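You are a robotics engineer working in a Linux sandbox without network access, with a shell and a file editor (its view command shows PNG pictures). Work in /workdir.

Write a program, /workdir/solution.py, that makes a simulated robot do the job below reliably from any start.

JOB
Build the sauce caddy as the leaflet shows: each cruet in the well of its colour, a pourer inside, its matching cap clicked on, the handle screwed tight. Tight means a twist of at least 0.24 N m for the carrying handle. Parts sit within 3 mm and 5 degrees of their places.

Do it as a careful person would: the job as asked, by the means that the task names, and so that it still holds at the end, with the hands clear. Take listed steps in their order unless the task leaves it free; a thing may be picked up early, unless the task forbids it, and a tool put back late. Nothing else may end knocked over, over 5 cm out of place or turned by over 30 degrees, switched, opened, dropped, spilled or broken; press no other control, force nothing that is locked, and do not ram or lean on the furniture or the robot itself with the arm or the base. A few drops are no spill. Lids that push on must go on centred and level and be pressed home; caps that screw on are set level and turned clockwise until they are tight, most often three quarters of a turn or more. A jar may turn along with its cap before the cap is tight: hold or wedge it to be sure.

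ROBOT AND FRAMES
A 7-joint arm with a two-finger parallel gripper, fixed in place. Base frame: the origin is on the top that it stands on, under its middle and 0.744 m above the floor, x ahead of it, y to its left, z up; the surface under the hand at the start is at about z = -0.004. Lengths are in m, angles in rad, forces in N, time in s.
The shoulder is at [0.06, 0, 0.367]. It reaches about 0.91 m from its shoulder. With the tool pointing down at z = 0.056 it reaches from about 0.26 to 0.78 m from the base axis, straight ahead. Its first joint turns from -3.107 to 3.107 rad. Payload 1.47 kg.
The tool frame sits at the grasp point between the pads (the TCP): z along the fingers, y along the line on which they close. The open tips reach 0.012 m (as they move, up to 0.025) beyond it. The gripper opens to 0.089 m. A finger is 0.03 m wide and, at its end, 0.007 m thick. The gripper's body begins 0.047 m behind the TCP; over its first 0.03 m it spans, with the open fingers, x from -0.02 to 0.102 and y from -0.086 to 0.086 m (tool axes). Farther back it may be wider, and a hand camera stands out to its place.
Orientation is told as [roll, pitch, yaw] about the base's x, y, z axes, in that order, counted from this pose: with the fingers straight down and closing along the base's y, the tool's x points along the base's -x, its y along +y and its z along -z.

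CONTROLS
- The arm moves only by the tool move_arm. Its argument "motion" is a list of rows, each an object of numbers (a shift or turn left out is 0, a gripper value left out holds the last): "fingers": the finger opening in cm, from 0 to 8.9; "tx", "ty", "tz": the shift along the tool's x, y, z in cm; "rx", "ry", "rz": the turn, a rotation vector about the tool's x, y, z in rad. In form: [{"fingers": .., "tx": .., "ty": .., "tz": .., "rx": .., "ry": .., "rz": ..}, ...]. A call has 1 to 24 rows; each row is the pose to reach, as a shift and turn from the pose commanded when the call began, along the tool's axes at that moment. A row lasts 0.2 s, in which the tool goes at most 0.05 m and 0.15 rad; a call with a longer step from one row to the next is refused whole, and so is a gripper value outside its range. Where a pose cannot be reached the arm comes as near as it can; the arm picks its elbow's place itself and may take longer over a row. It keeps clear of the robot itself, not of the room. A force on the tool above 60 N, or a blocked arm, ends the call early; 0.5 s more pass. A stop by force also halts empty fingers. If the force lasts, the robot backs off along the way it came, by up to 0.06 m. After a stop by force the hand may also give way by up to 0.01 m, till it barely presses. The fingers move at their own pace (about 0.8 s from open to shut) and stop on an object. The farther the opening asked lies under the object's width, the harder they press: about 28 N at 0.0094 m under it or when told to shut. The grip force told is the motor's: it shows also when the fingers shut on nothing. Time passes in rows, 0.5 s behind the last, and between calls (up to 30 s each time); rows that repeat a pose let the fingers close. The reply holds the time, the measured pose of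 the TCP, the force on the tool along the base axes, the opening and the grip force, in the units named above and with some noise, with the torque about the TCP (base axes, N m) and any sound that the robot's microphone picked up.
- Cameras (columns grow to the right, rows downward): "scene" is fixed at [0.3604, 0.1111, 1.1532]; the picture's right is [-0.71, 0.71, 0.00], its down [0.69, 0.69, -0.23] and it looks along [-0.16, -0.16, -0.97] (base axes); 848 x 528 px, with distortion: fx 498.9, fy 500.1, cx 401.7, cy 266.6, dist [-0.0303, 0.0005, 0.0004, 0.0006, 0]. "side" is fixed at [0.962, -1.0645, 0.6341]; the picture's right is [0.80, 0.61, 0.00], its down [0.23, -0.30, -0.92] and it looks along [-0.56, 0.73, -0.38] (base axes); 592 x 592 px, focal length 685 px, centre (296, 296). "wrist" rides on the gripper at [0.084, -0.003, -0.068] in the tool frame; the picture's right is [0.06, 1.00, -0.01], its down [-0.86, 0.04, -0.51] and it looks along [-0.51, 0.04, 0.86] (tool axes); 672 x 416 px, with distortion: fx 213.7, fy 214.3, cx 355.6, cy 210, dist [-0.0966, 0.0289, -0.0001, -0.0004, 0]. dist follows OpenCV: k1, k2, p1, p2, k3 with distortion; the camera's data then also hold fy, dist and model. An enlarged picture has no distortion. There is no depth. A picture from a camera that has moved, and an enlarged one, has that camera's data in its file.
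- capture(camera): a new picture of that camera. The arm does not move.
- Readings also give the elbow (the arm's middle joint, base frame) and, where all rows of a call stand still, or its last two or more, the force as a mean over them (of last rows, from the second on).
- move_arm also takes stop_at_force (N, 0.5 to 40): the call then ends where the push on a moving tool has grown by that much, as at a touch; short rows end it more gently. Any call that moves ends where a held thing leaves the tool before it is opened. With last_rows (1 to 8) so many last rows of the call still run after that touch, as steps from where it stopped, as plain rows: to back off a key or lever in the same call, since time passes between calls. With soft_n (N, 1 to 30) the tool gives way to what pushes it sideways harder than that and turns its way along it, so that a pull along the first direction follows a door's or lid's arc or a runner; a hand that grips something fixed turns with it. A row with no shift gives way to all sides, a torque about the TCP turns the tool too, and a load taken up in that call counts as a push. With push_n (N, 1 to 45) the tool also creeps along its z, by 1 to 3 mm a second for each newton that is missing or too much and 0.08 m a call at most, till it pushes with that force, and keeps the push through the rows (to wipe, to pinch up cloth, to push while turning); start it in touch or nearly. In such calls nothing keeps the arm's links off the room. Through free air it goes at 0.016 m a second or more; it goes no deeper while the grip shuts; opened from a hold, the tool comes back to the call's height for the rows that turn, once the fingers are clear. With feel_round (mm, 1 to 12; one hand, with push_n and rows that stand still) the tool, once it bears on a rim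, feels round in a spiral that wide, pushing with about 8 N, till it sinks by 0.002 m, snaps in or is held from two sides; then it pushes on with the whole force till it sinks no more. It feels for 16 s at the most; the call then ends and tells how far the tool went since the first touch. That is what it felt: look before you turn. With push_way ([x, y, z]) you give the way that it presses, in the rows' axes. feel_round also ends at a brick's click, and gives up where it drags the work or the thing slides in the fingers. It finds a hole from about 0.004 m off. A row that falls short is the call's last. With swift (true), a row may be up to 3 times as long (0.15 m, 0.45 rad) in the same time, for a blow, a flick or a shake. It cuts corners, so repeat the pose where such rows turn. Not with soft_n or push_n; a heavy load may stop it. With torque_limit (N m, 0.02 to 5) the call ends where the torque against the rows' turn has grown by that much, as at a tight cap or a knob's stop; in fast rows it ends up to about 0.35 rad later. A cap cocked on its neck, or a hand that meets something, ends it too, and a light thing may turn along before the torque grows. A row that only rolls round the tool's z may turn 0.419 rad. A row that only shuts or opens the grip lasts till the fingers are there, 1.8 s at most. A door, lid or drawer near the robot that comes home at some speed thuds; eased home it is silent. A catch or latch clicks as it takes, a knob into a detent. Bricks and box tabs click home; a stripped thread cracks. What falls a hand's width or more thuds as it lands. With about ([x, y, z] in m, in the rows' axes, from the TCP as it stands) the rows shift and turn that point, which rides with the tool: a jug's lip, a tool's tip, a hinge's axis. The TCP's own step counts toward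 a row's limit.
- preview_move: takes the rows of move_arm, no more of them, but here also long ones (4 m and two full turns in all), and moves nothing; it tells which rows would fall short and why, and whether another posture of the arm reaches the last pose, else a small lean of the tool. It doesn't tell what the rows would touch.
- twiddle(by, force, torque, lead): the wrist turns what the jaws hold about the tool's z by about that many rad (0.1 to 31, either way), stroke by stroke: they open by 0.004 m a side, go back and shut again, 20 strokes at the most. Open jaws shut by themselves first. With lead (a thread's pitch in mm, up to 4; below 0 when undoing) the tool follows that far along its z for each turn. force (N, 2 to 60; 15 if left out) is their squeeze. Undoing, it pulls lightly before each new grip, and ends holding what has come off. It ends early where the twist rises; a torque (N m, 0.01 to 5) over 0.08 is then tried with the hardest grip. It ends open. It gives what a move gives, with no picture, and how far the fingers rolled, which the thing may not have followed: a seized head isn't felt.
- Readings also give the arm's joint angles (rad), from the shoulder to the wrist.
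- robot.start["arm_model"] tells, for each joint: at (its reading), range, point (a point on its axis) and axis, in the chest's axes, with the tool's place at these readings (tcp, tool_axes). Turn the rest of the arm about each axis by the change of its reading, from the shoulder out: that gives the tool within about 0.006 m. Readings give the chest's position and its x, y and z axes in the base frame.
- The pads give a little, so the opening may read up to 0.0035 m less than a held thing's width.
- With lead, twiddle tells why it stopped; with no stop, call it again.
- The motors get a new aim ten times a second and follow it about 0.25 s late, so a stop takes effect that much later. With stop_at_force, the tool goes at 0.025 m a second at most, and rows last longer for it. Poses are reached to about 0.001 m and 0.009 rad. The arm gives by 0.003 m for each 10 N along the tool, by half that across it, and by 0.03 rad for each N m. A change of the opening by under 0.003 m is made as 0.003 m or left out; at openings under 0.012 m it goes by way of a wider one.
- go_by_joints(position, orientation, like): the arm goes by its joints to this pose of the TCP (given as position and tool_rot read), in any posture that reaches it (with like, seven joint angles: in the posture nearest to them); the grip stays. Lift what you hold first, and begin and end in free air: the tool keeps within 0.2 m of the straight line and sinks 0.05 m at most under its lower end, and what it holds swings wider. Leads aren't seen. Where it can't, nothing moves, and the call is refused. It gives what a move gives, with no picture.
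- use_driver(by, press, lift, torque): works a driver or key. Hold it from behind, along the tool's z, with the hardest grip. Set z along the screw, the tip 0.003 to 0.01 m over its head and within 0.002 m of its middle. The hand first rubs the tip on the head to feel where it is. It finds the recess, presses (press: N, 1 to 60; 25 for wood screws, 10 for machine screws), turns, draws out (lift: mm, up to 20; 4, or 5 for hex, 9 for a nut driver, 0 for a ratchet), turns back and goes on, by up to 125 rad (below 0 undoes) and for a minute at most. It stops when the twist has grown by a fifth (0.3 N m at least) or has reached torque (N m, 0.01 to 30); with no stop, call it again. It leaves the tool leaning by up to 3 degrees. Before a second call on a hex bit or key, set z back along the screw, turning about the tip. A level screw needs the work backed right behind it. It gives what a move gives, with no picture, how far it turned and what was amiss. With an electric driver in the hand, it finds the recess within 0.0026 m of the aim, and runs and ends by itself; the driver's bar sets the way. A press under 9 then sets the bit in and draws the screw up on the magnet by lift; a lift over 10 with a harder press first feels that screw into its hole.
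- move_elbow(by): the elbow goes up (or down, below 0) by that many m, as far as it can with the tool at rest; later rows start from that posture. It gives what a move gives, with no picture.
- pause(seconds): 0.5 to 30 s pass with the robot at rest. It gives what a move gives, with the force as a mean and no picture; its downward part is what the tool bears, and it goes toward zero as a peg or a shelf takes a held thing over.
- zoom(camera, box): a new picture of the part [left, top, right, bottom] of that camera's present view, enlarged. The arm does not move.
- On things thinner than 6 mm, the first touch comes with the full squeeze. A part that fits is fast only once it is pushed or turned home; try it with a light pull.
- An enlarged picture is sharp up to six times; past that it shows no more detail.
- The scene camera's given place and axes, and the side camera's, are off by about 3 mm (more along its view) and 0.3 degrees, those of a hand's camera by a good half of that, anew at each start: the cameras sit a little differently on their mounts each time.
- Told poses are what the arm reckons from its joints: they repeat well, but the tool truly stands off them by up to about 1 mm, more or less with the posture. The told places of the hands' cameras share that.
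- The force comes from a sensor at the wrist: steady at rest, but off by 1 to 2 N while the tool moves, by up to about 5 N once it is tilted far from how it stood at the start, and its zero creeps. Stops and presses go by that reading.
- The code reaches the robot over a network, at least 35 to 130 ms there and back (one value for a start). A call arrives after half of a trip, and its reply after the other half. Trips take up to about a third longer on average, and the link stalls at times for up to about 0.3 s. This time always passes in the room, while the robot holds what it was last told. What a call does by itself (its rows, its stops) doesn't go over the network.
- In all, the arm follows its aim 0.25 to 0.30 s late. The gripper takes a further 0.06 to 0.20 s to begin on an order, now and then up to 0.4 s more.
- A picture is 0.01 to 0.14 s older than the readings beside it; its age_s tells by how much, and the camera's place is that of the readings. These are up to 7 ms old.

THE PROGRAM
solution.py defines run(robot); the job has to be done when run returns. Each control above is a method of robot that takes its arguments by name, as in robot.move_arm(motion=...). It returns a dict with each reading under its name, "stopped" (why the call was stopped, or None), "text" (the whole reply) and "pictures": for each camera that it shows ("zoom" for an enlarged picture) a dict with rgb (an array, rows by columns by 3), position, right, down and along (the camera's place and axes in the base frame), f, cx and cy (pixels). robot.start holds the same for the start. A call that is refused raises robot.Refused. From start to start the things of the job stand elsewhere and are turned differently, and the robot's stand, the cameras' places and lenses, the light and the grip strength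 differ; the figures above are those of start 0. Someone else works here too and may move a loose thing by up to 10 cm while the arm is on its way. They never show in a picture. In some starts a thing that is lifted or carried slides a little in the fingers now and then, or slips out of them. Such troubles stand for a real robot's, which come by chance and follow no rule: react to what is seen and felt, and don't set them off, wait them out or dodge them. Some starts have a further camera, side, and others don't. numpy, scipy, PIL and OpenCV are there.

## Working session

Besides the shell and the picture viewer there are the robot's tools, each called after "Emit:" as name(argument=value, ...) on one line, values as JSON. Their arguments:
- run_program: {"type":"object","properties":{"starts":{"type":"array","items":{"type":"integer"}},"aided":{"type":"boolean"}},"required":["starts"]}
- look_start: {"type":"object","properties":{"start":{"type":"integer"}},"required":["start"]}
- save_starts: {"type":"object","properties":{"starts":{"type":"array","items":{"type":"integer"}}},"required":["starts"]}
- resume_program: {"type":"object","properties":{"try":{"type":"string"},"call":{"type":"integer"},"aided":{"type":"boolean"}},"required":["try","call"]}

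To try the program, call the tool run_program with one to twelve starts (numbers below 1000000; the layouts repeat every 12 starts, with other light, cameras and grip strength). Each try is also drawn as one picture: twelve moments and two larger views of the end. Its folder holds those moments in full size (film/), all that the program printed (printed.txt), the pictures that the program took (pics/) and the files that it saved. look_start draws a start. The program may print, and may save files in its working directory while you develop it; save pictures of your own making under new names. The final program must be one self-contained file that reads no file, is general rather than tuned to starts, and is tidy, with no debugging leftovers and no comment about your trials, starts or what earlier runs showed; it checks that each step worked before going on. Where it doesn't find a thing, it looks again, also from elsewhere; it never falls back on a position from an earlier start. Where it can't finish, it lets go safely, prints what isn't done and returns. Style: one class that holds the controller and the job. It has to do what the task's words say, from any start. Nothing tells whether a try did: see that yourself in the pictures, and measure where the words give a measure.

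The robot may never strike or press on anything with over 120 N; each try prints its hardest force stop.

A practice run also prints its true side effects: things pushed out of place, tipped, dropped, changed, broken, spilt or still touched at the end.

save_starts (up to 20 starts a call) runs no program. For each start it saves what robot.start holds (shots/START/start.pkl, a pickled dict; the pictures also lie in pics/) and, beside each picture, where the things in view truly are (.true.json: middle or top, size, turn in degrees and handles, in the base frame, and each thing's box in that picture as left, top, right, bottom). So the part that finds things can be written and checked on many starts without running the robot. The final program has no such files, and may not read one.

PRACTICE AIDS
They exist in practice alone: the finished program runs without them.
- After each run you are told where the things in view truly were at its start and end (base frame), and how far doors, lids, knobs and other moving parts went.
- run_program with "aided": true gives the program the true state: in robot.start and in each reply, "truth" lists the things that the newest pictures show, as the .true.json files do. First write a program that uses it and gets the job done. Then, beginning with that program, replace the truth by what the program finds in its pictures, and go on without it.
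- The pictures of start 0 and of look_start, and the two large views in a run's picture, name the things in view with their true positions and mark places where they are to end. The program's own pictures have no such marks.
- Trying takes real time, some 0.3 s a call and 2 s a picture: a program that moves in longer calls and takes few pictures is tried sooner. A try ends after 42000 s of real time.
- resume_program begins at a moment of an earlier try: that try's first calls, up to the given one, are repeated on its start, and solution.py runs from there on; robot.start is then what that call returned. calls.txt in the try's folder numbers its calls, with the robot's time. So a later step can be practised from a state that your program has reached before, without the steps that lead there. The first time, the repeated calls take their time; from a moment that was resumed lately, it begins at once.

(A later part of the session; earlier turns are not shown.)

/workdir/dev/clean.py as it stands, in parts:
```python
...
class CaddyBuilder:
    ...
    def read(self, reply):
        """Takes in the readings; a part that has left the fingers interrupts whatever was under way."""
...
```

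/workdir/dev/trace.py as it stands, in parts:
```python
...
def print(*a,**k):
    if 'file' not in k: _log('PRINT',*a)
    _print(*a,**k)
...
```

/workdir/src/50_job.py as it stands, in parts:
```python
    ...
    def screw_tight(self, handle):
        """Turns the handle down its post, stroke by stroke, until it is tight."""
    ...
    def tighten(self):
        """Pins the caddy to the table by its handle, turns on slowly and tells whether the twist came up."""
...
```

```bash
cd /workdir && cat > dev/up.sh <<'EOF'
#!/bin/bash
# up.sh RUN [before]: context of each upset
grep -B${2:-4} PRINT runs/${1/_/_start}/log.txt | sed 's/^ *[0-9.]* //; s/  */ /g; s/, / /g' | cut -c1-${3:-210}
EOF
chmod +x dev/up.sh; dev/up.sh 014_2 5; echo ======; dev/up.sh 014_0 6; grep -h END runs/014*/log.txt
```

```text
#68 . m15 P[0.264 -0.006 0.16 0.372 -0.4] g58.8 F [-0.1 0.2 0.5] Mz 0.02 q 0.7 -0.4 -0.9 2.8 -0.2 1.0 0.5 ; 
#69 . m1 P[0.264 -0.008 0.147 0.367 -0.407] g58.8 F [0.0 -0.1 0.3] Mz 0.01 q 0.7 -0.3 -0.9 2.8 -0.2 0.9 0.4 ; 
#70 confirm view29 cruet 0.71 shown 1.00 d [-1.3 1.2 0.0] yaw 0.000
#71 . m3 {'stop_at_force': 8} P[0.248 0.001 0.108 0.407 -0.396] g58.8 F [-0.1 -0.2 0.4] Mz 0.00 q 0.8 -0.2 -1.0 2.9 -0.1 0.7 0.3 ; 
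#72 confirm view30 cruet 0.08 shown 1.00 d [0.2 0.1 0.0] yaw 0.000
#72 PRINT Trying again: the cruet is not where it was.
--
#235 confirm view78 handle 0.61 shown 1.00 d [0.6 0.4 -0.0] yaw 0.001
#236 . m4 {'stop_at_force': 8} P[0.217 -0.376 0.03 2.493 -0.344] g50.0 F [0.2 -0.1 0.3] Mz 0.00 q -0.5 0.6 -0.6 2.4 1.9 0.5 0.9 ; 
#237 . m1 P[0.217 -0.376 0.03 2.494 -0.346] g33.3 F [0.3 -0.1 0.8] Mz 0.02 q -0.5 0.6 -0.6 2.4 1.9 0.5 0.9 ; 
#238 . m3 P[0.216 -0.376 0.05 2.492 -0.349] g33.3 F [0.4 -0.2 -0.3] Mz 0.00 q -0.5 0.6 -0.7 2.4 1.8 0.5 1.0 ; 
#239 . m3 P[0.193 -0.362 0.126 2.45 -0.342] g21.8 F [0.0 -0.4 0.0] Mz 0.02 q -0.3 0.2 -0.8 2.6 1.3 0.3 1.3 ; STOP stopped in row 3: the held thing left the tool; the commanded pose is now the measured one
#239 PRINT Trying again: the handle slipped out of the fingers.
--
#357 > insert P[-0.046 -0.034 0.083 0.306 3.142] True
#358 POSE P[0.321 -0.17 0.115 0.45 0.016] cost 2.6713 2.6713
#359 . m1 P[0.196 -0.26 0.151 0.005 0.0] g21.8 F [0.2 -0.2 0.2] Mz 0.00 q -0.4 -0.3 -0.8 2.9 -0.4 0.5 0.3 ; 
#360 . m4 P[0.319 -0.171 0.151 0.45 0.017] g21.8 F [0.2 0.2 0.1] Mz 0.01 q -0.1 -0.2 -0.5 2.8 -0.2 0.5 0.6 ; 
#361 confirm view94 base 0.38 shown 0.38 d [-1.5 -1.0 0.0] yaw 0.000
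#361 PRINT Trying again: the base is not where it was.
--
#625 . m1 P[0.34 -0.063 0.14 -0.903 0.002] g0.0 F [-1.4 0.2 49.1] Mz 0.02 q 0.6 -0.3 -0.9 2.9 -0.5 0.5 -0.5 ; 
#625 < press False
#625 < click_on False
#626 . m3 P[0.328 -0.059 0.181 -0.9 -0.009] g0.0 F [0.8 -0.1 0.0] Mz 0.00 q 0.5 -0.5 -0.8 2.9 -0.5 0.7 -0.5 ; 
#627 . m3 P[0.328 -0.059 0.18 -0.901 -0.009] g0.0 F [0.7 0.2 -0.1] Mz 0.00 q 0.5 -0.5 -0.8 2.9 -0.5 0.7 -0.5 ; 
#627 PRINT Trying again: the hand did not get where it was sent.
--
#639 > insert P[0.057 0.0 0.085 0.0 3.142] True
#640 POSE P[0.337 -0.062 0.122 1.2 -0.014] cost 1.3785 1.3785
#641 . m22 P[0.339 -0.063 0.214 1.196 -0.013] g31.1 F [0.8 0.0 -0.8] Mz 0.00 q 0.1 -0.5 -0.3 2.8 -0.2 0.8 1.3 ; 
#642 . m1 P[0.336 -0.062 0.173 1.203 -0.016] g31.1 F [0.8 -0.3 -0.5] Mz 0.00 q 0.1 -0.3 -0.4 2.9 -0.2 0.6 1.3 ; 
#643 confirm view160 base 0.30 shown 0.38 d [-1.5 1.0 0.0] yaw 0.008
#643 PRINT Trying again: the base is not where it was.
--
#691 . m1 P[0.341 -0.055 0.14 2.121 -0.026] g0.0 F [-1.5 0.3 49.9] Mz -0.02 q -0.1 -0.2 -0.1 2.9 -0.0 0.4 2.1 ; 
#691 < press False
#691 < click_on False
#692 . m3 P[0.329 -0.053 0.178 2.121 -0.03] g0.0 F [0.7 0.1 0.3] Mz -0.02 q -0.2 -0.4 -0.1 2.9 0.0 0.6 2.1 ; 
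#693 . m3 P[0.329 -0.052 0.178 2.121 -0.03] g0.0 F [0.9 0.0 0.2] Mz -0.01 q -0.2 -0.4 -0.1 2.9 0.0 0.6 2.1 ; 
#693 PRINT Trying again: the hand did not get where it was sent.
--
#697 . m2 P[0.337 -0.056 0.239 -1.208 0.002] g49.2 F [0.6 0.2 0.5] Mz -0.01 q 0.5 -0.7 -0.7 2.8 -0.5 1.0 -0.8 ; 
#698 . m1 P[0.338 -0.056 0.208 -1.197 0.0] g49.2 F [0.8 0.2 0.5] Mz 0.00 q 0.5 -0.6 -0.8 2.8 -0.5 0.8 -0.8 ; 
#699 confirm view167 cap 0.56 shown 0.75 d [-9.8 -12.2 0.0] yaw 0.000
#700 . m4 {'stop_at_force': 8} P[0.328 -0.068 0.139 -1.246 0.001] g49.2 F [1.3 0.0 0.1] Mz 0.00 q 0.5 -0.3 -0.9 2.9 -0.6 0.5 -0.9 ; 
#701 confirm view168 cap 0.36 shown 0.67 d [-3.4 -2.2 0.0] yaw 0.000
#701 PRINT Trying again: the cap is not where it was.
--
#728 . m13 P[0.316 0.175 0.351 -0.796 -0.002] g88.8 F [0.9 -0.1 0.2] Mz 0.01 q 1.3 -0.7 -0.6 2.5 -0.4 1.3 -0.4 ; 
#731 . m13 P[0.316 0.174 0.35 0.801 0.0] g88.8 F [0.9 0.2 0.4] Mz 0.02 q 0.9 -0.6 -0.3 2.5 -0.2 1.2 1.0 ; 
#734 . m13 P[0.316 0.174 0.35 2.396 -0.0] g88.8 F [0.9 -0.2 0.7] Mz 0.00 q 0.6 -0.6 -0.0 2.5 -0.0 1.2 2.4 ; 
#736 sightings cap 0.67[8 -341] 0.43[787 155]t180 0.40[181 -742]t90 0.30[122 -44]t90 0.29[576 -143] 0.19[-95 -137]t89 0.14[440 -93] 0.13[394 -187]
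#736 > give_up
#736 PRINT Stopped: the cap was lost and not found again. Not done: black cap white cap
======
#297 POSE P[0.238 0.312 0.029 -2.25 0.0] cost 2.9742 2.9742
#298 . m6 P[0.238 0.312 0.216 -2.253 0.002] g42.5 F [0.4 -0.8 0.4] Mz 0.02 q 1.5 -0.2 -0.4 2.6 -0.1 0.7 -2.2 ; 
#299 . m2 P[0.238 0.314 0.13 -2.25 0.002] g42.5 F [0.0 -0.8 0.3] Mz 0.02 q 1.5 0.1 -0.4 2.6 0.1 0.4 -2.3 ; 
#300 confirm view79 pourer 0.95 shown 1.00 d [-0.1 -0.2 -0.0] yaw 0.000
#301 . m4 {'stop_at_force': 8} P[0.237 0.312 0.066 -2.251 0.002] g42.5 F [0.3 -0.5 0.3] Mz 0.02 q 1.4 0.3 -0.3 2.6 0.4 0.2 -2.5 ; 
#302 confirm view80 pourer 0.10 shown 1.00 d [-1.5 3.7 -0.0] yaw 0.000
#302 PRINT Trying again: the pourer is not where it was.
--
#324 > insert P[0.019 -0.06 0.091 0.972 3.142] True
#325 POSE P[0.342 0.082 0.122 -1.796 -0.024] cost 2.8633 2.8633
#326 . m2 P[0.31 0.271 0.2 -2.398 0.001] g24.9 F [0.4 -0.5 0.1] Mz 0.02 q 1.3 -0.1 -0.5 2.6 -0.1 0.7 -2.3 ; 
#327 . m9 P[0.342 0.082 0.201 -1.797 -0.03] g24.9 F [0.2 -0.8 0.1] Mz 0.02 q 0.8 -0.5 -0.6 2.8 -0.4 0.7 -1.5 ; 
#328 . m1 P[0.342 0.082 0.16 -1.796 -0.019] g24.9 F [0.3 -0.8 0.4] Mz 0.03 q 0.8 -0.3 -0.6 2.9 -0.4 0.6 -1.5 ; 
#329 confirm view88 base 0.37 shown 0.44 d [-0.1 -2.0 -0.0] yaw -0.007
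#329 PRINT Trying again: the base is not where it was.
--
#498 . m1 P[0.342 0.08 0.153 1.053 -0.346] g0.0 F [-0.9 -2.3 26.8] Mz 0.01 q 0.3 -0.1 -0.2 2.7 0.4 0.8 0.6 ; 
#499 . m1 P[0.342 0.079 0.152 1.051 -0.342] g0.0 F [1.6 -3.3 29.2] Mz 0.05 q 0.3 -0.1 -0.2 2.7 0.4 0.8 0.6 ; heard: snap
#499 < press True
#499 < click_on True
#500 . m3 P[0.335 0.079 0.2 1.057 -0.36] g0.0 F [0.5 -0.7 -0.3] Mz 0.02 q 0.3 -0.2 -0.2 2.7 0.3 1.0 0.7 ; 
#501 . m3 P[0.335 0.079 0.199 1.057 -0.361] g0.0 F [0.6 -0.7 -0.2] Mz 0.02 q 0.3 -0.2 -0.2 2.7 0.3 1.0 0.7 ; 
#501 PRINT Trying again: the hand did not get where it was sent.
--
#502 . m2 P[0.334 0.079 0.238 1.057 -0.36] g0.0 F [0.4 -0.6 0.2] Mz 0.02 q 0.3 -0.3 -0.2 2.6 0.2 1.1 0.7 ; 
#502 > pick cap/green@[343.2 77.0 81.6] P[0.019 -0.06 0.093 0.972 3.142]
#503 POSE P[0.343 0.077 0.121 0.15 0.0] cost 1.9622 1.9622
#504 . m8 P[0.343 0.078 0.238 0.148 0.0] g52.8 F [0.2 -0.4 0.3] Mz 0.03 q 0.4 -0.5 -0.1 2.8 -0.1 0.9 0.2 ; 
#505 . m1 P[0.343 0.077 0.221 0.149 -0.002] g52.8 F [0.4 -0.9 0.5] Mz 0.03 q 0.4 -0.5 -0.1 2.8 -0.1 0.8 0.2 ; 
#506 confirm view130 cap 0.39 shown 1.00 d [-4.6 -1.5 -0.0] yaw 0.000
#506 PRINT Trying again: the cap is not where it was.
--
#530 . m18 P[0.114 0.305 0.353 2.404 -0.005] g88.9 F [0.5 -1.1 0.6] Mz 0.04 q 0.4 -0.9 0.8 2.5 0.6 1.4 1.9 ; 
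#533 . m13 P[0.117 0.305 0.352 0.794 0.0] g88.9 F [0.5 -0.9 0.5] Mz 0.03 q 0.8 -0.7 0.5 2.5 0.3 1.3 0.5 ; 
#536 . m13 P[0.117 0.305 0.353 -0.802 0.002] g88.9 F [0.5 -1.0 0.4] Mz 0.03 q 1.1 -0.6 0.2 2.5 0.1 1.2 -0.9 ; 
#539 . m13 P[0.116 0.305 0.352 -2.394 0.002] g88.9 F [0.3 -1.0 0.4] Mz 0.03 q 1.5 -0.6 -0.1 2.5 -0.0 1.2 -2.4 ; 
#541 sightings cap 0.85[285 -101] 0.76[413 -190]t180 0.70[463 -160] 0.61[77 399] 0.41[656 -373]t89 0.35[359 464]t90
#541 > give_up
#541 PRINT Stopped: the cap was lost and not found again. Not done: green cap red cap yellow cap black cap white cap
 854.1 #542 END real 979 cpu 198
1150.7 #737 END real 1372 cpu 232
 940.8 #684 END real 1004 cpu 133
```

```bash
cd /workdir && cat > dev/lg.sh <<'EOF'
#!/bin/bash
# lg.sh RUN from to
awk -v a=$2 -v b=$3 '{n=substr($2,2)+0; if(n>=a&&n<=b)print}' runs/${1/_/_start}/log.txt | sed 's/^ *[0-9.]* //; s/  */ /g; s/, / /g; s/ q [-0-9. ]*;/;/' | cut -c1-${4:-200}
EOF
chmod +x dev/lg.sh; dev/lg.sh 014_2 598 626; echo; for r in 0 2 6; do grep -hE "SEATED|SHORT|FELT" runs/014_start$r/log.txt | sed 's/^ *[0-9.]* //; s/  */ /g; s/, / /g; s/\(\.[0-9][0-9]\)[0-9]*/\1/g' | awk '{printf "%s%s", $0, (/SEATED/?"\n":" | ")}' | sed 's/SEATED [a-z]*/=>/; s/SHORT//g'; echo; done
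```

```text
#598 . m12 {'stop_at_force': 5} P[0.34 -0.061 0.136 -0.897 -0.016] g31.1 F [0.9 0.1 0.2] Mz -0.01; STOP stopped in row 8: the force
#598 SHORT cap [0.0894 -0.162 12.4288] [0.9 0.1 0.2]
#599 . m6 {'stop_at_force': 8} P[0.339 -0.061 0.129 -0.898 -0.017] g31.1 F [0.2 -0.1 0.6] Mz -0.01; STOP stopped in row 5: the force
#599 SHORT cap [-0.2106 -0.362 5.1288] [0.2 -0.1 0.6]
#600 . m3 {'push_n': 10 'feel_round': 4 'push_way': [0.01699918117849873 -0.0009998553368374373 0.999855003552298]} P[0.34 -0.06 0.123 -0.902 -0.016] g31.1 F [1.0 0.2 0.3] Mz 0.01; STOP the tool went 
#600 FELT cap [0.6894 0.238 -1.0712] [1.0 0.2 0.3]
#600 < insert True
#601 . m1 P[0.34 -0.061 0.123 -0.903 -0.018] g31.1 F [-1.3 0.0 7.2] Mz 0.00; 
#602 . m1 P[0.341 -0.061 0.123 -0.904 -0.018] g31.1 F [-2.9 -0.2 13.7] Mz -0.01; 
#603 . m1 P[0.341 -0.061 0.123 -0.902 -0.018] g31.1 F [-5.4 -0.6 24.5] Mz 0.01; 
#604 . m1 P[0.341 -0.061 0.122 -0.905 -0.012] g31.1 F [-4.3 0.9 26.8] Mz 0.00; 
#605 . m1 P[0.34 -0.061 0.122 -0.902 -0.01] g31.1 F [-3.7 -0.2 30.2] Mz 0.00; 
#606 . m1 P[0.34 -0.061 0.122 -0.902 -0.01] g31.1 F [-5.3 0.2 36.3] Mz -0.02; 
#607 . m1 P[0.34 -0.061 0.12 -0.903 -0.01] g31.1 F [-4.6 0.3 38.8] Mz -0.02; 
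#608 . m1 P[0.34 -0.06 0.118 -0.902 -0.009] g31.1 F [-4.6 -1.0 39.1] Mz 0.00; 
#609 . m1 P[0.34 -0.061 0.116 -0.903 -0.007] g30.7 F [-1.3 0.0 38.0] Mz 0.00; 
#609 < press False
#610 . m1 P[0.332 -0.059 0.116 -0.902 -0.007] g30.7 F [4.7 -1.5 -1.1] Mz 0.03; 
#611 . m1 P[0.332 -0.058 0.116 -0.902 -0.007] g42.9 F [0.5 -0.2 0.2] Mz 0.00; 
#611 > click_on cap/black@[338.2 -61.4 75.9]
#612 . m3 P[0.33 -0.059 0.157 -0.906 -0.014] g42.9 F [0.9 -0.3 0.0] Mz -0.01; 
#613 . m1 P[0.33 -0.059 0.156 -0.899 -0.014] g0.0 F [0.6 0.0 -0.1] Mz -0.01; 
#614 . m1 P[0.338 -0.063 0.144 -0.907 -0.009] g0.0 F [0.2 -0.1 -0.2] Mz 0.01; 
#615 . m7 {'stop_at_force': 4} P[0.339 -0.062 0.141 -0.904 -0.007] g0.0 F [0.9 -0.3 1.1] Mz 0.01; STOP stopped in row 4: the force
#616 . m1 P[0.339 -0.062 0.141 -0.906 -0.005] g0.0 F [1.0 0.0 4.3] Mz 0.00; 
#617 . m1 P[0.34 -0.062 0.141 -0.904 -0.007] g0.0 F [-1.0 -0.6 11.4] Mz 0.00; 
#618 . m1 P[0.34 -0.062 0.14 -0.905 -0.005] g0.0 F [-1.0 -1.0 15.7] Mz 0.01; 
#619 . m1 P[0.339 -0.062 0.14 -0.905 -0.003] g0.0 F [0.3 -0.8 18.2] Mz 0.01; 
#620 . m1 P[0.34 -0.062 0.14 -0.904 -0.003] g0.0 F [-0.8 -0.9 23.8] Mz 0.00; 
#621 . m1 P[0.34 -0.063 0.14 -0.905 -0.002] g0.0 F [-0.6 -0.5 28.2] Mz 0.00; 
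#622 . m1 P[0.34 -0.063 0.14 -0.905 0.0] g0.0 F [-0.7 -0.1 34.0] Mz 0.00; 
#623 . m1 P[0.34 -0.063 0.14 -0.903 0.0] g0.0 F [-1.3 -0.1 39.2] Mz 0.00; 
#624 . m1 P[0.34 -0.062 0.14 -0.9 -0.002] g0.0 F [-2.0 -1.6 44.8] Mz 0.01; 
#625 . m1 P[0.34 -0.063 0.14 -0.903 0.002] g0.0 F [-1.4 0.2 49.1] Mz 0.02; 
#625 < press False
#625 < click_on False
#626 . m3 P[0.328 -0.059 0.181 -0.9 -0.009] g0.0 F [0.8 -0.1 0.0] Mz 0.00; 

#60  sleeve [0.47 -0.06 59.20] [0.7 -1.3 0.2] | #61  sleeve [-0.22 -0.86 0.20] [2.3 -2.7 0.2] | #66 => 0.86 [-0.53 0.07 -0.31] 0.01
#84  cruet [0.66 0.35 -0.42] [-0.1 -0.4 0.4] | #89 => 0.76 [-0.31 0.68 -1.25] 0.00
#107  cruet [0.76 -0.11 -0.41] [0.1 -0.3 -1.7] | #112 => 0.82 [0.00 -0.61 -1.60] 0.00
#132  cruet [0.07 0.19 -1.36] [-0.1 -0.1 1.0] | #137 => 0.86 [0.40 -0.02 -2.50] 0.00
#156  cruet [0.69 -0.41 -1.42] [0.0 -0.5 2.2] | #161 => 0.69 [-0.20 -1.42 -1.84] 0.02
#180  cruet [1.12 0.47 -1.13] [-0.1 -0.3 0.6] | #185 => 0.86 [-0.16 -0.22 -1.43] 0.00
#204  guard [0.53 0.80 -0.89] [-0.1 -0.9 -0.4] | #209 => 0.86 [-0.31 0.30 -1.24] 0.00
#228  handle [0.05 0.63 6.35] [0.4 -1.1 0.7] | #234 => 0.66 [0.27 0.05 6.76] 0.01
#347  pourer [0.57 0.03 1.16] [0.5 -0.5 0.9] | #352 => 0.83 [0.80 -0.31 -0.36] 0.01
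#371  pourer [-0.04 0.12 -0.07] [-0.2 -0.4 0.9] | #376 => 0.87 [1.44 -0.62 -0.64] 0.01
#397  pourer [-0.13 0.34 -0.16] [0.6 -1.1 0.8] | #402 => 0.88 [-0.19 0.18 -0.55] 0.01
#423  pourer [0.04 0.27 -0.63] [0.4 -0.7 1.0] | #428 => 0.81 [0.12 0.71 -1.01] 0.02
#449  pourer [0.80 0.34 -0.73] [0.1 -0.5 1.0] | #454 => 0.87 [0.03 0.38 -1.07] 0.02
#475  cap [-0.45 -0.34 0.65] [0.1 -0.5 1.2] | 
#60  sleeve [-0.32 -0.03 53.13] [-0.1 -0.2 -0.2] | #61  sleeve [0.17 -0.33 -0.36] [-0.4 -0.4 1.1] | #66 => 0.80 [-0.00 0.33 -0.85] 0.01
#103  cruet [-0.42 0.36 1.35] [-0.1 -0.5 0.4] | #108 => 0.74 [-0.11 0.28 -0.44] 0.00
#127  cruet [-0.12 0.22 -0.64] [0.1 -0.1 -0.3] | #132 => 0.76 [-0.01 -0.05 -1.50] 0.00
#150  cruet [0.05 0.12 -0.50] [0.0 0.5 0.4] | #155 => 0.87 [0.08 0.64 -1.15] 0.00
#173  cruet [0.44 -0.22 -0.65] [-0.6 0.4 1.8] | #178 => 0.65 [0.12 0.27 -1.08] 0.00
#197  cruet [0.42 -0.49 -0.67] [-0.7 0.3 1.5] | #202 => 0.83 [0.82 -0.65 -0.33] 0.00
#221  guard [0.45 -0.05 -1.71] [-0.5 0.1 1.1] | #226 => 0.83 [-0.29 -0.37 -1.19] 0.00
#269  handle [0.68 0.45 5.77] [1.5 0.2 0.9] | #275 => 0.73 [0.68 -0.08 5.58] 0.01
#380  pourer [-0.09 -0.20 2.32] [0.4 0.2 0.6] | #385 => 0.87 [1.30 -0.10 -0.38] 0.01
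#405  pourer [-0.30 -0.13 0.35] [0.0 0.1 0.9] | #410 => 0.87 [0.64 -0.86 -0.34] 0.01
#429  pourer [0.45 0.20 -1.29] [-0.1 0.0 0.8] | #434 => 0.74 [0.82 -0.03 -0.56] 0.02
#454  pourer [1.13 -0.10 3.02] [0.4 0.1 0.9] | #459 => 0.89 [-0.26 -0.78 -0.37] 0.01
#479  pourer [0.13 -0.09 1.08] [-0.1 0.4 1.2] | #484 => 0.74 [1.72 0.71 -0.78] 0.01
#503  cap [-0.82 -0.07 0.78] [0.8 -0.4 1.0] | #513 => 0.38 [-1.19 -0.47 1.36] 0.05
#534  cap [0.82 -0.29 6.64] [0.4 0.1 0.3] | #535  cap [0.92 -0.19 6.24] [0.3 0.3 0.5] | #536 FELT cap [4.02 1.20 1.64] [-0.6 -0.5 9.9] | #544 => 0.71 [-0.20 0.33 -1.01] 0.02
#564  cap [-0.71 0.51 1.36] [0.2 -0.1 1.5] | #578 => 0.78 [-1.23 0.09 -0.78] 0.01
#598  cap [0.08 -0.16 12.42] [0.9 0.1 0.2] | #599  cap [-0.21 -0.36 5.12] [0.2 -0.1 0.6] | #600 FELT cap [0.68 0.23 -1.07] [1.0 0.2 0.3] | #662  cap [0.16 -0.40 22.60] [0.6 0.2 0.6] | #663  cap [0.16 -0.90 22.60] [0.4 0.0 0.9] | #664 FELT cap [3.76 3.29 -7.69] [0.2 0.0 1.2] | 
#63  sleeve [-0.14 -0.58 -1.29] [0.4 -0.3 -0.3] | #68 => 0.80 [-0.02 0.50 -0.39] 0.01
#86  cruet [0.05 -0.62 -0.75] [-0.1 0.5 0.4] | #91 => 0.66 [0.37 -0.55 -1.14] 0.01
#109  cruet [-0.03 -0.00 -0.80] [0.6 -0.2 0.1] | #114 => 0.74 [-0.68 0.38 -2.01] 0.00
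#132  cruet [0.40 0.49 -1.16] [-0.2 0.4 0.9] | #137 => 0.78 [0.67 0.72 -1.01] 0.00
#159  cruet [-0.10 -0.43 -1.26] [0.2 -0.2 0.2] | #164 => 0.61 [-0.19 -0.65 -1.21] 0.00
#182  cruet [0.11 -0.14 -0.97] [0.4 -0.1 0.2] | #187 => 0.86 [-0.52 -0.29 -0.69] 0.00
#206  guard [0.48 -0.30 -1.30] [-0.1 0.4 0.7] | #211 => 0.87 [0.61 0.36 -1.57] 0.00
#313  handle [-2.01 -1.38 6.47] [-2.4 -1.5 -2.0] | #319 => 0.67 [0.18 0.06 6.04] 0.01
#411  pourer [0.93 -0.78 2.35] [-0.2 0.3 0.5] | #416 => 0.82 [0.98 -0.83 -0.65] 0.01
#436  pourer [0.57 -0.37 1.37] [-0.3 -0.2 -0.1] | #441 => 0.71 [-0.88 -0.66 -1.09] 0.01
#460  pourer [0.05 -0.22 -0.09] [-1.1 0.2 1.9] | #465 => 0.83 [1.00 -0.34 -1.20] 0.01
#488  pourer [-0.18 -0.04 2.88] [0.0 -0.1 0.4] | #493 => 0.83 [-0.62 0.29 -0.44] 0.01
#513  pourer [0.54 -0.47 -0.27] [0.0 -0.3 0.3] | #518 => 0.83 [-1.20 0.29 -0.63] 0.02
#538  cap [0.04 -0.01 0.71] [-0.4 -0.2 0.4] | #547 => 0.44 [1.64 -0.50 1.72] 0.04
#566  cap [0.36 -0.46 0.42] [0.4 -0.3 1.1] | #575 => 0.72 [0.22 -0.12 -1.54] 0.00
#594  cap [-0.27 -0.51 0.97] [-0.5 -0.1 0.3] | #602 => 0.76 [-0.44 -0.56 -1.08] 0.01
#646  cap [0.21 -0.14 0.06] [0.2 -0.4 0.6] | #654 => 0.42 [-1.65 0.58 1.59] 0.04
#674  cap [0.64 -0.30 0.99] [-0.4 -0.5 2.2] | #683 => 0.66 [-0.07 -0.10 -0.50] 0.01
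```

```bash
cd /workdir && grep -h "heard" runs/014*/log.txt | sed 's/^ *[0-9.]* //; s/  */ /g; s/, / /g; s/ q [-0-9. ]*;/;/; s/P\[[^]]*\]//; s/.push_way[^}]*//' | cut -c1-300; dev/up.sh 014_6 4; grep -h sightings runs/014_start6/log.txt | tail -5 | cut -c1-200; grep -hE "fit view[0-9]+ cap  " runs/014_start[26]/log.txt | cut -c1-70
```

```text
#499 . m1  g0.0 F [1.6 -3.3 29.2] Mz 0.05; heard: snap
#508 . m1  g31.1 F [0.2 1.4 20.2] Mz 0.00; heard: snap
#539 . m1  g31.4 F [-3.6 -0.3 23.3] Mz 0.01; heard: snap
#573 . m1  g31.1 F [3.2 0.1 24.3] Mz 0.02; heard: snap
#600 . m3 {'push_n': 10 'feel_round': 4 }  g31.1 F [1.0 0.2 0.3] Mz 0.01; STOP the tool went since the first touch: [0.0002 0.0006 -0.0061] | heard: snap | stopped in row 3: it sank and bears again or is held from two sides; the commanded pose is now the measured one
#542 . m1  g32.3 F [-2.4 1.4 14.9] Mz 0.02; heard: snap
#570 . m1  g32.1 F [-0.3 1.4 15.5] Mz 0.00; heard: snap
#597 . m1  g32.3 F [-2.5 1.7 13.2] Mz 0.03; heard: snap
#649 . m1  g32.8 F [-1.2 1.3 11.9] Mz -0.01; heard: snap
#678 . m1  g32.3 F [-2.3 1.4 13.9] Mz 0.02; heard: snap
#240 . m1 P[0.173 -0.364 0.121 -1.503 0.002] g51.2 F [0.3 0.0 0.0] Mz 0.00 q -1.6 0.2 0.3 2.6 -0.1 0.4 -1.4 ; 
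#241 confirm view75 handle 0.54 shown 1.00 d [-0.5 -2.8 0.0] yaw -0.018
#242 . m3 {'stop_at_force': 8} P[0.172 -0.368 0.064 -1.489 -0.007] g51.2 F [0.3 0.2 -0.2] Mz 0.01 q -1.5 0.4 0.2 2.5 -0.3 0.3 -1.3 ; 
#243 confirm view76 handle 0.39 shown 1.00 d [0.6 -0.1 -0.0] yaw -0.002
#243 PRINT Trying again: the handle is not where it was.
--
#279 . m24 P[0.108 -0.384 0.3 1.26 -0.293] g51.7 F [0.1 0.0 0.3] Mz -0.04 q -1.6 -0.1 0.0 2.3 0.3 1.2 1.0 ; 
#280 . m1 P[0.107 -0.384 0.3 1.367 -0.358] g51.7 F [0.2 0.0 0.1] Mz -0.04 q -1.6 -0.1 0.0 2.3 0.4 1.2 1.0 ; 
#281 . m5 P[0.107 -0.385 0.118 1.373 -0.349] g51.7 F [0.1 -0.1 0.2] Mz -0.05 q -1.7 0.2 0.1 2.4 0.5 0.7 0.8 ; 
#282 confirm view85 handle 0.41 shown 1.00 d [3.4 1.2 -0.0] yaw 0.003
#282 PRINT Trying again: the handle is not where it was.
--
#608 confirm view155 cap 0.64 shown 1.00 d [0.2 -0.3 -0.0] yaw 0.000
#609 . m4 {'stop_at_force': 8} P[0.431 -0.406 0.032 1.953 0.0] g50.8 F [0.2 -0.5 -0.5] Mz 0.01 q -0.7 0.8 -0.1 1.9 0.2 0.5 1.9 ; 
#610 . m1 P[0.431 -0.406 0.032 1.953 0.0] g22.8 F [0.2 -0.5 -0.5] Mz 0.01 q -0.7 0.8 -0.1 1.9 0.2 0.5 1.9 ; 
#611 . m1 P[0.431 -0.406 0.032 1.953 0.0] g47.6 F [0.1 -0.5 -0.5] Mz 0.01 q -0.7 0.8 -0.1 1.9 0.2 0.5 1.9 ; 
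#611 PRINT Trying again: the fingers missed the cap.
--
#613 POSE P[0.431 -0.406 0.032 1.5 0.0] cost 1.7317 1.7317
#614 . m1 P[0.43 -0.406 0.132 1.952 -0.002] g50.8 F [0.3 -0.6 -0.5] Mz 0.01 q -0.7 0.5 -0.1 1.9 0.1 0.7 1.9 ; 
#615 . m4 P[0.432 -0.406 0.132 1.501 0.0] g50.8 F [0.4 -0.6 -0.6] Mz 0.01 q -0.8 0.5 -0.1 1.9 0.0 0.7 1.5 ; 
#616 confirm view156 cap 0.13 shown 1.00 d [-4.6 7.2 -0.0] yaw 0.000
#616 PRINT Trying again: the cap is not where it was.
--
#681 . m3 P[0.36 -0.264 0.177 -0.296 0.061] g44.0 F [0.2 -0.8 -0.6] Mz 0.02 q -0.6 0.0 -0.1 2.5 0.0 0.5 -0.3 ; 
#682 confirm view173 base 0.50 shown 0.32 d [0.8 0.0 -0.0] yaw -0.006
#683 fit view174 cap 0.67 shown 1.00 d [-0.1 -0.1 -0.5] rot [0.006 0.011 0.0]
#683 SEATED cap 0.6692 [-0.0787 -0.1081 -0.5028] 0.0121
#683 PRINT The caddy is built.
  69.2 #41   sightings pourer 0.71[140, -229] 0.69[85, -464] 0.64[327, -388] 0.60[458, -279] 0.59[235, 126] 0.42[415, -221] 0.35[384, 42] 0.33[454, -166]
  69.2 #41   sightings cap 0.82[454, -20] 0.82[431, -405] 0.77[265, -430] 0.75[140, -471] 0.75[398, -78] 0.34[898, -495] 0.28[243, -789]
 372.3 #253   sightings handle 0.58[138, -375]t87
 433.9 #292   sightings handle 0.59[182, -359]t87 0.40[242, -280]t180
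 864.5 #626   sightings cap 0.73[352, -459]
 771.6 #513  fit view137 cap  0.38 shown 0.93 d [-1.2, -0.5, 1.4] rot 
 831.5 #544  fit view144 cap  0.72 shown 1.00 d [-0.2, 0.3, -1.0] rot 
 869.0 #578  fit view151 cap  0.79 shown 1.00 d [-1.2, 0.1, -0.8] rot 
 769.7 #547  fit view139 cap  0.44 shown 1.00 d [1.6, -0.5, 1.7] rot [
 798.9 #575  fit view146 cap  0.73 shown 1.00 d [0.2, -0.1, -1.5] rot 
 830.5 #602  fit view153 cap  0.77 shown 1.00 d [-0.4, -0.6, -1.1] rot
 901.1 #654  fit view167 cap  0.42 shown 0.90 d [-1.7, 0.6, 1.6] rot [
 938.6 #683  fit view174 cap  0.67 shown 1.00 d [-0.1, -0.1, -0.5] rot
```

```bash
cd /workdir && python3 dev/v.py 014_6:76,76r,85,139,167 014_2:137,94,160 014_0:88; dev/lg.sh 014_6 212 240 150
```

```text
#212 . m4 P[0.304 -0.251 0.3 -0.37 -0.0] g34.0 F [0.5 -0.3 0.0] Mz 0.00; 
#213 . m1 P[0.305 -0.244 0.3 -0.373 -0.001] g34.0 F [0.3 -0.1 0.2] Mz 0.00; 
#213 > unwind -0.3717
#214 . go_by_joints P[0.305 -0.244 0.299 -0.369 -0.002] g34.0 F [0.2 -0.1 0.3] Mz 0.01; 
#214 > pick handle/None@[29.0 -535.1 7.6] ax[0.25 -0.97 0.04] P[0.0 0.0 0.062 0.0 3.142]
#215 preview (row 12: the arm is stretched; short by 0.041 m and 0.052 rad; another posture of the arm reaches the last pose)
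#216 preview (row 11: the arm is stretched; short by 0.026 m and 0.035 rad; no clear posture reaches the last pose from here; it does with the 
#217 POSE P[0.049 -0.614 0.021 2.871 0.0] cost 14.2737 32.4028
#218 . m24 P[0.119 -0.515 0.299 1.992 0.0] g50.8 F [0.1 0.0 0.4] Mz 0.01; 
#219 . m8 P[0.05 -0.614 0.299 2.87 0.0] g50.8 F [0.0 -0.2 0.3] Mz 0.01; 
#220 . m4 P[0.05 -0.614 0.123 2.867 -0.002] g50.8 F [0.2 0.1 0.2] Mz 0.01; 
#221 confirm view71 handle 0.66 shown 1.00 d [-1.7 -2.6 -0.0] yaw -0.001
#222 . m3 {'stop_at_force': 8} P[0.048 -0.617 0.064 2.872 0.007] g50.8 F [0.2 0.1 0.3] Mz 0.00; 
#223 confirm view72 handle 0.66 shown 1.00 d [-0.1 -0.3 -0.0] yaw -0.001
#224 . m5 {'stop_at_force': 8} P[0.048 -0.617 0.022 2.873 -0.0] g50.8 F [0.1 0.1 0.3] Mz 0.00; 
#225 . m1 P[0.048 -0.617 0.022 2.872 -0.005] g34.9 F [0.4 -0.2 0.9] Mz 0.00; 
#226 . m3 P[0.048 -0.616 0.042 2.872 -0.007] g34.9 F [0.3 0.0 -0.4] Mz 0.00; 
#227 . m3 P[0.048 -0.616 0.121 2.875 -0.005] g34.9 F [0.2 -0.1 -0.3] Mz 0.00; 
#228 fit view73 handle held 0.62 shown 0.93 d [-1.1 -1.0 -1.0] rot [-0.017 0.005 0.014]
#228 fit view73 handle held 0.62 shown 0.92 d [-1.1 -1.0 -0.8] rot [-0.015 0.006 0.014]
#228 > insert P[0.0 0.0 0.062 0.0 3.142] True
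#228 POSE None cost inf None
#228 > set_down
#229 POSE P[0.172 -0.364 0.021 1.653 0.054] cost 0.2967 0.2967
#230 . m12 P[0.171 -0.363 0.124 1.645 0.051] g34.9 F [0.3 -0.1 -0.3] Mz 0.01; 
#231 . m1 P[0.172 -0.364 0.081 1.655 0.052] g34.9 F [0.1 -0.4 -0.3] Mz 0.00; 
#232 fit view74 handle held 0.60 shown 0.90 d [-0.1 -0.3 -0.4] rot [-0.002 0.0 0.002]
#232 fit view74 handle held 0.60 shown 0.89 d [-0.1 -0.3 -0.4] rot [-0.002 0.0 0.002]
#233 . m3 {'stop_at_force': 6} P[0.172 -0.364 0.036 1.657 0.054] g34.9 F [0.2 0.0 -0.7] Mz 0.02; 
#234 . m11 {'stop_at_force': 4} P[0.173 -0.364 0.021 1.658 0.058] g34.9 F [0.4 0.2 0.7] Mz 0.02; STOP stopped in row 10: the force
#235 . m1 P[0.173 -0.364 0.021 1.658 0.058] g34.9 F [0.3 0.2 0.4] Mz 0.01; 
#236 . m1 P[0.173 -0.364 0.021 1.658 0.058] g59.2 F [0.2 0.0 0.2] Mz 0.01; 
#237 . m5 P[0.174 -0.363 0.111 1.662 0.054] g59.2 F [0.5 0.2 -0.1] Mz 0.00; 
#237 < insert False
#237 > pick handle/None@[92.7 -382.9 10.4] ax[0.97 0.23 0.0] P[0.0 0.0 0.062 0.0 3.142]
#238 POSE P[0.172 -0.364 0.021 -1.503 0.0] cost 28.5467 28.5467
#239 . m24 P[0.172 -0.365 0.121 -1.381 0.002] g51.2 F [0.2 0.1 0.1] Mz 0.00; 
#240 . m1 P[0.173 -0.364 0.121 -1.503 0.002] g51.2 F [0.3 0.0 0.0] Mz 0.00; 
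```

View /tmp/v.png

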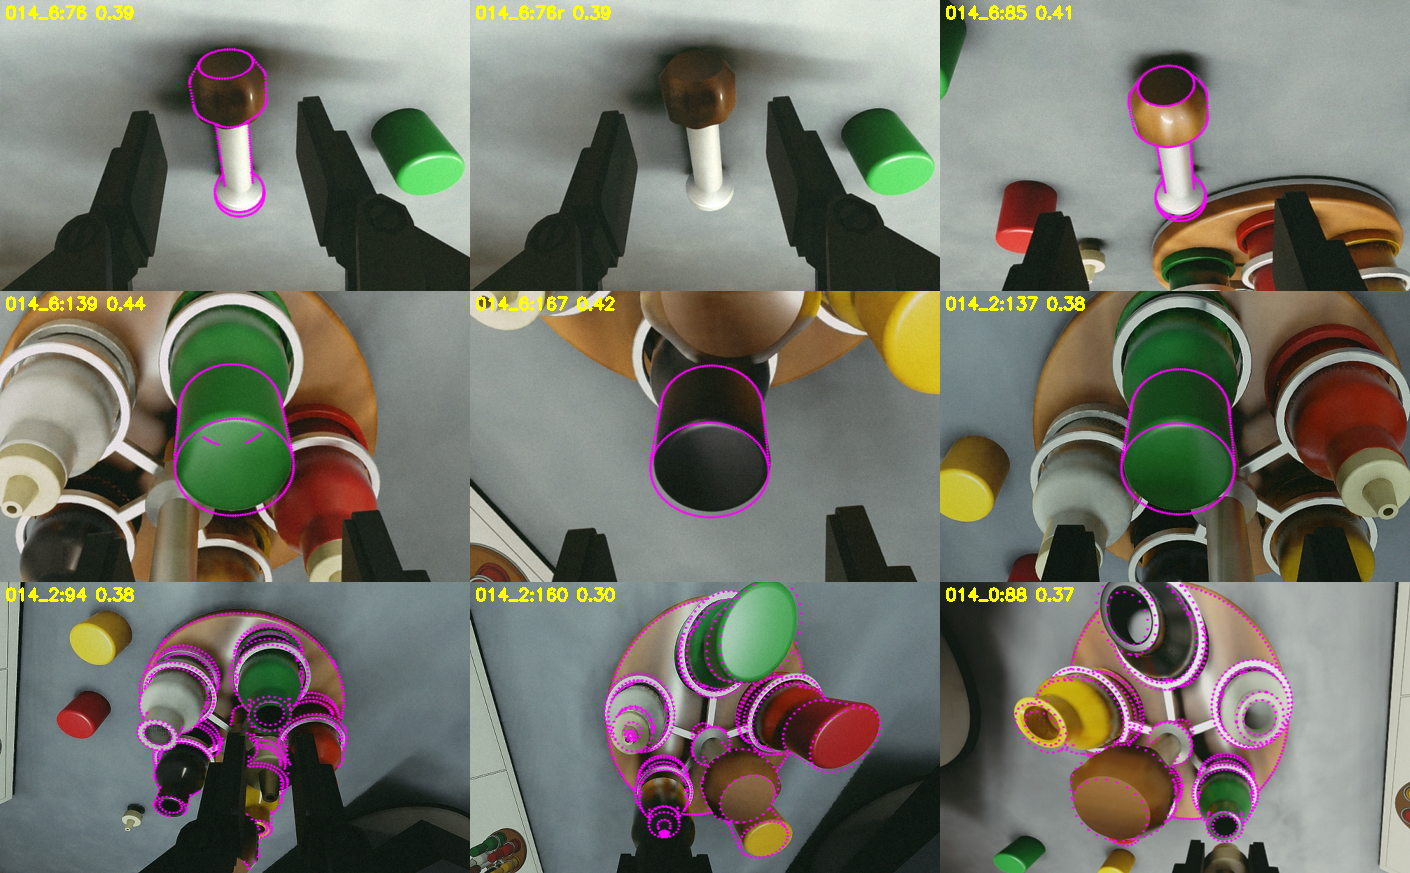

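```bash
cd /workdir && cat > dev/tight.py <<'P'
import sys,re,glob
for r in sys.argv[1:]:
  for f in sorted(glob.glob(f'/workdir/runs/{r}*/log.txt')):
    t=open(f).read()
    for m in re.finditer(r'> screw_tight(.*?)(> install|PRINT)',t,re.S):
        b=m.group(1); print(f.split('/')[3],'strokes',len(re.findall(r"m24 \{'push",b)),end=' ')
        for k in re.finditer(r'> tighten(.*?)< tighten (\w+)',b,re.S):
            print('[',' '.join('%s/%d'%(z[1:] if z[0]=='0' else z,float(F)) for F,z in re.findall(r', ([-\d.]+)\] Mz (\S+)',k.group(1))),k.group(2),']',end=' ')
        print()
P
python3 dev/tight.py 014; grep -E "#(28|29|30|31)[0-9] \. m1" runs/013_start0/log.txt | grep -o " g[0-9.]*" | tr -d '\n'; echo; dev/lg.sh 014_0 235 262 170;  dev/lg.sh 014_0 475 490 120
```

```text
014_start0 strokes 7 [ -0.13/3 .06/7 -0.07/12 .05/19 .39/19 .47/20 .45/20 True ] 
014_start2 strokes 6 [ -0.13/8 -0.08/13 -0.03/15 -0.01/21 .18/21 .23/21 .24/21 .26/18 .34/17 .38/18 .38/18 .40/17 .38/18 .40/17 .38/17 .37/13 .31/19 .17/20 .27/19 .21/19 .27/19 .33/16 .38/16 .39/16 .47/16 .54/17 True ] 
014_start6 strokes 6 [ -0.13/5 -0.08/10 -0.08/15 -0.08/19 .21/19 .24/19 .28/19 .26/19 .24/18 .33/16 .37/16 .24/16 .37/14 .38/14 .30/13 .23/20 .22/19 .29/16 .22/16 .12/16 .18/16 .26/14 .29/14 .41/14 .41/13 .34/18 .42/18 .46/16 True ] 
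 g35.2 g35.6 g35.6 g35.6 g35.6 g35.6 g35.6 g35.6 g35.6 g35.6 g35.6 g35.6 g36.1 g36.1 g36.1 g36.1 g36.1 g36.3 g36.3 g36.3 g36.3 g36.3 g36.3 g36.3 g36.3 g36.3 g36.3 g36.3 g36.3 g36.3 g36.3 g36.1 g36.1 g36.1 g35.6 g55.7
#235 . m2 P[0.261 0.144 0.3 1.693 1.161] g48.4 F [0.1 -0.7 -0.3] Mz 0.04; 
#236 . m9 P[0.317 0.174 0.301 1.704 0.005] g48.4 F [0.0 -0.7 0.0] Mz 0.01; 
#236 > unwind 1.6952
#237 . go_by_joints P[0.317 0.175 0.301 1.694 0.0] g48.4 F [0.1 -0.6 -0.2] Mz 0.01; 
#237 > screw_tight handle/None@[283.4 101.4 61.7]
#238 . m24 P[0.29 0.115 0.301 -1.496 0.002] g55.2 F [0.5 -0.9 -0.4] Mz 0.01; 
#239 . m6 P[0.284 0.102 0.302 -2.3 0.003] g55.2 F [0.2 -0.3 -0.2] Mz 0.01; 
#240 . m3 P[0.282 0.101 0.207 -2.296 -0.002] g55.2 F [0.2 -0.5 -0.2] Mz 0.02; 
#241 confirm view78 base 0.53 shown 0.49 d [-0.0 0.1 -0.0] yaw -0.001
#242 . m5 {'stop_at_force': 8} P[0.284 0.101 0.158 -2.296 -0.002] g55.2 F [0.0 -0.3 0.0] Mz 0.01; 
#243 . m1 P[0.284 0.102 0.158 -2.295 -0.002] g36.3 F [0.5 1.3 0.2] Mz 0.01; 
#244 . m24 {'push_n': 4 'torque_limit': 0.1} P[0.284 0.102 0.157 0.557 -0.004] g36.3 F [-1.2 -1.2 3.6] Mz 0.03; 
#245 . m9 {'push_n': 4 'torque_limit': 0.1} P[0.284 0.102 0.157 1.63 0.004] g36.3 F [-1.6 -1.0 4.2] Mz 0.02; 
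#246 . m1 P[0.284 0.102 0.157 1.628 0.004] g36.3 F [1.4 1.1 -0.2] Mz -0.02; 
#247 . m1 P[0.283 0.101 0.157 1.626 0.004] g56.1 F [0.1 -0.5 0.1] Mz 0.01; 
#248 . m10 P[0.284 0.101 0.157 -2.302 -0.002] g56.1 F [0.1 -0.4 0.2] Mz 0.01; 
#249 . m1 {'stop_at_force': 8} P[0.282 0.101 0.157 -2.294 -0.002] g56.1 F [0.2 -0.5 -0.1] Mz 0.01; 
#250 . m1 P[0.283 0.102 0.157 -2.292 -0.005] g36.1 F [0.1 2.4 -0.3] Mz 0.03; 
#251 . m24 {'push_n': 4 'torque_limit': 0.1} P[0.285 0.101 0.156 0.554 0.01] g36.1 F [1.8 1.4 2.7] Mz 0.04; 
#252 . m9 {'push_n': 4 'torque_limit': 0.1} P[0.284 0.101 0.156 1.634 0.007] g36.1 F [5.4 -7.1 6.4] Mz 0.03; 
#253 . m1 P[0.284 0.101 0.156 1.634 0.004] g36.1 F [4.6 0.4 0.1] Mz 0.00; 
#254 . m1 P[0.284 0.101 0.156 1.634 0.004] g55.7 F [0.0 -0.5 -0.1] Mz 0.01; 
#255 . m10 P[0.282 0.1 0.155 -2.296 0.002] g55.7 F [-0.2 -0.6 0.1] Mz 0.01; 
#256 . m1 {'stop_at_force': 8} P[0.283 0.102 0.157 -2.29 -0.004] g55.7 F [-0.1 -0.8 -0.2] Mz 0.01; 
#257 . m1 P[0.283 0.102 0.158 -2.29 -0.004] g36.3 F [-0.3 -0.5 0.1] Mz 0.01; 
#258 . m24 {'push_n': 4 'torque_limit': 0.1} P[0.285 0.101 0.157 0.557 0.005] g36.3 F [3.3 -6.1 4.2] Mz 0.04; 
#259 . m9 {'push_n': 4 'torque_limit': 0.1} P[0.283 0.1 0.157 1.636 0.012] g36.3 F [6.2 -12.7 3.6] Mz 0.02; 
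#260 . m1 P[0.283 0.1 0.157 1.632 0.011] g36.3 F [2.8 -2.6 2.0] Mz 0.00; 
#261 . m1 P[0.282 0.1 0.156 1.635 0.001] g56.1 F [0.2 -0.5 -0.1] Mz 0.01; 
#262 . m10 P[0.282 0.1 0.156 -2.299 0.0] g56.1 F [0.1 -0.4 -0.1] Mz 0.01; 
#475 . m13 {'stop_at_force': 5} P[0.342 0.078 0.134 1.046 -0.375] g34.1 F [0.1 -0.5 1.2] Mz 0.02; STOP stopped in row 13
#475 SHORT cap [-0.4523 -0.346 0.6579] [0.1 -0.5 1.2]
#475 < insert True
#476 . m1 P[0.342 0.078 0.134 1.045 -0.377] g34.1 F [-1.4 -0.5 6.7] Mz 0.03; 
#477 . m1 P[0.343 0.077 0.134 1.043 -0.379] g34.1 F [-2.3 0.5 11.6] Mz 0.01; 
#478 . m1 P[0.343 0.078 0.134 1.049 -0.375] g34.1 F [-2.5 -1.7 16.9] Mz 0.02; 
#479 . m1 P[0.343 0.077 0.134 1.044 -0.373] g34.1 F [-2.4 0.4 21.4] Mz 0.02; 
#480 . m1 P[0.343 0.077 0.134 1.044 -0.372] g34.1 F [-2.6 -0.4 24.3] Mz 0.02; 
#481 . m1 P[0.343 0.077 0.134 1.043 -0.37] g34.1 F [-2.5 -0.6 28.9] Mz 0.01; 
#482 . m1 P[0.343 0.077 0.133 1.044 -0.367] g34.1 F [-1.5 -0.8 30.8] Mz 0.02; 
#483 . m1 P[0.343 0.078 0.131 1.047 -0.365] g34.1 F [0.3 -0.8 31.3] Mz 0.02; 
#484 . m1 P[0.342 0.077 0.13 1.045 -0.363] g34.1 F [1.2 0.2 31.7] Mz 0.02; 
#485 . m1 P[0.342 0.078 0.128 1.048 -0.363] g34.1 F [0.8 -2.0 31.5] Mz 0.01; 
#486 . m1 P[0.342 0.077 0.125 1.047 -0.363] g34.1 F [1.1 0.1 32.4] Mz 0.02; 
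#486 < press False
#487 . m1 P[0.339 0.077 0.126 1.05 -0.365] g34.1 F [4.1 -0.1 8.2] Mz 0.02; 
#488 . m1 P[0.339 0.077 0.126 1.048 -0.363] g45.5 F [0.3 -0.7 0.4] Mz 0.01; 
#488 > click_on cap/green@[343.2 77.0 81.6]
#489 . m3 P[0.335 0.077 0.162 1.06 -0.377] g45.5 F [0.0 -0.3 0.1] Mz 0.02; 
#490 . m1 P[0.335 0.077 0.162 1.059 -0.377] g0.0 F [0.1 -0.3 0.2] Mz 0.01; 
```

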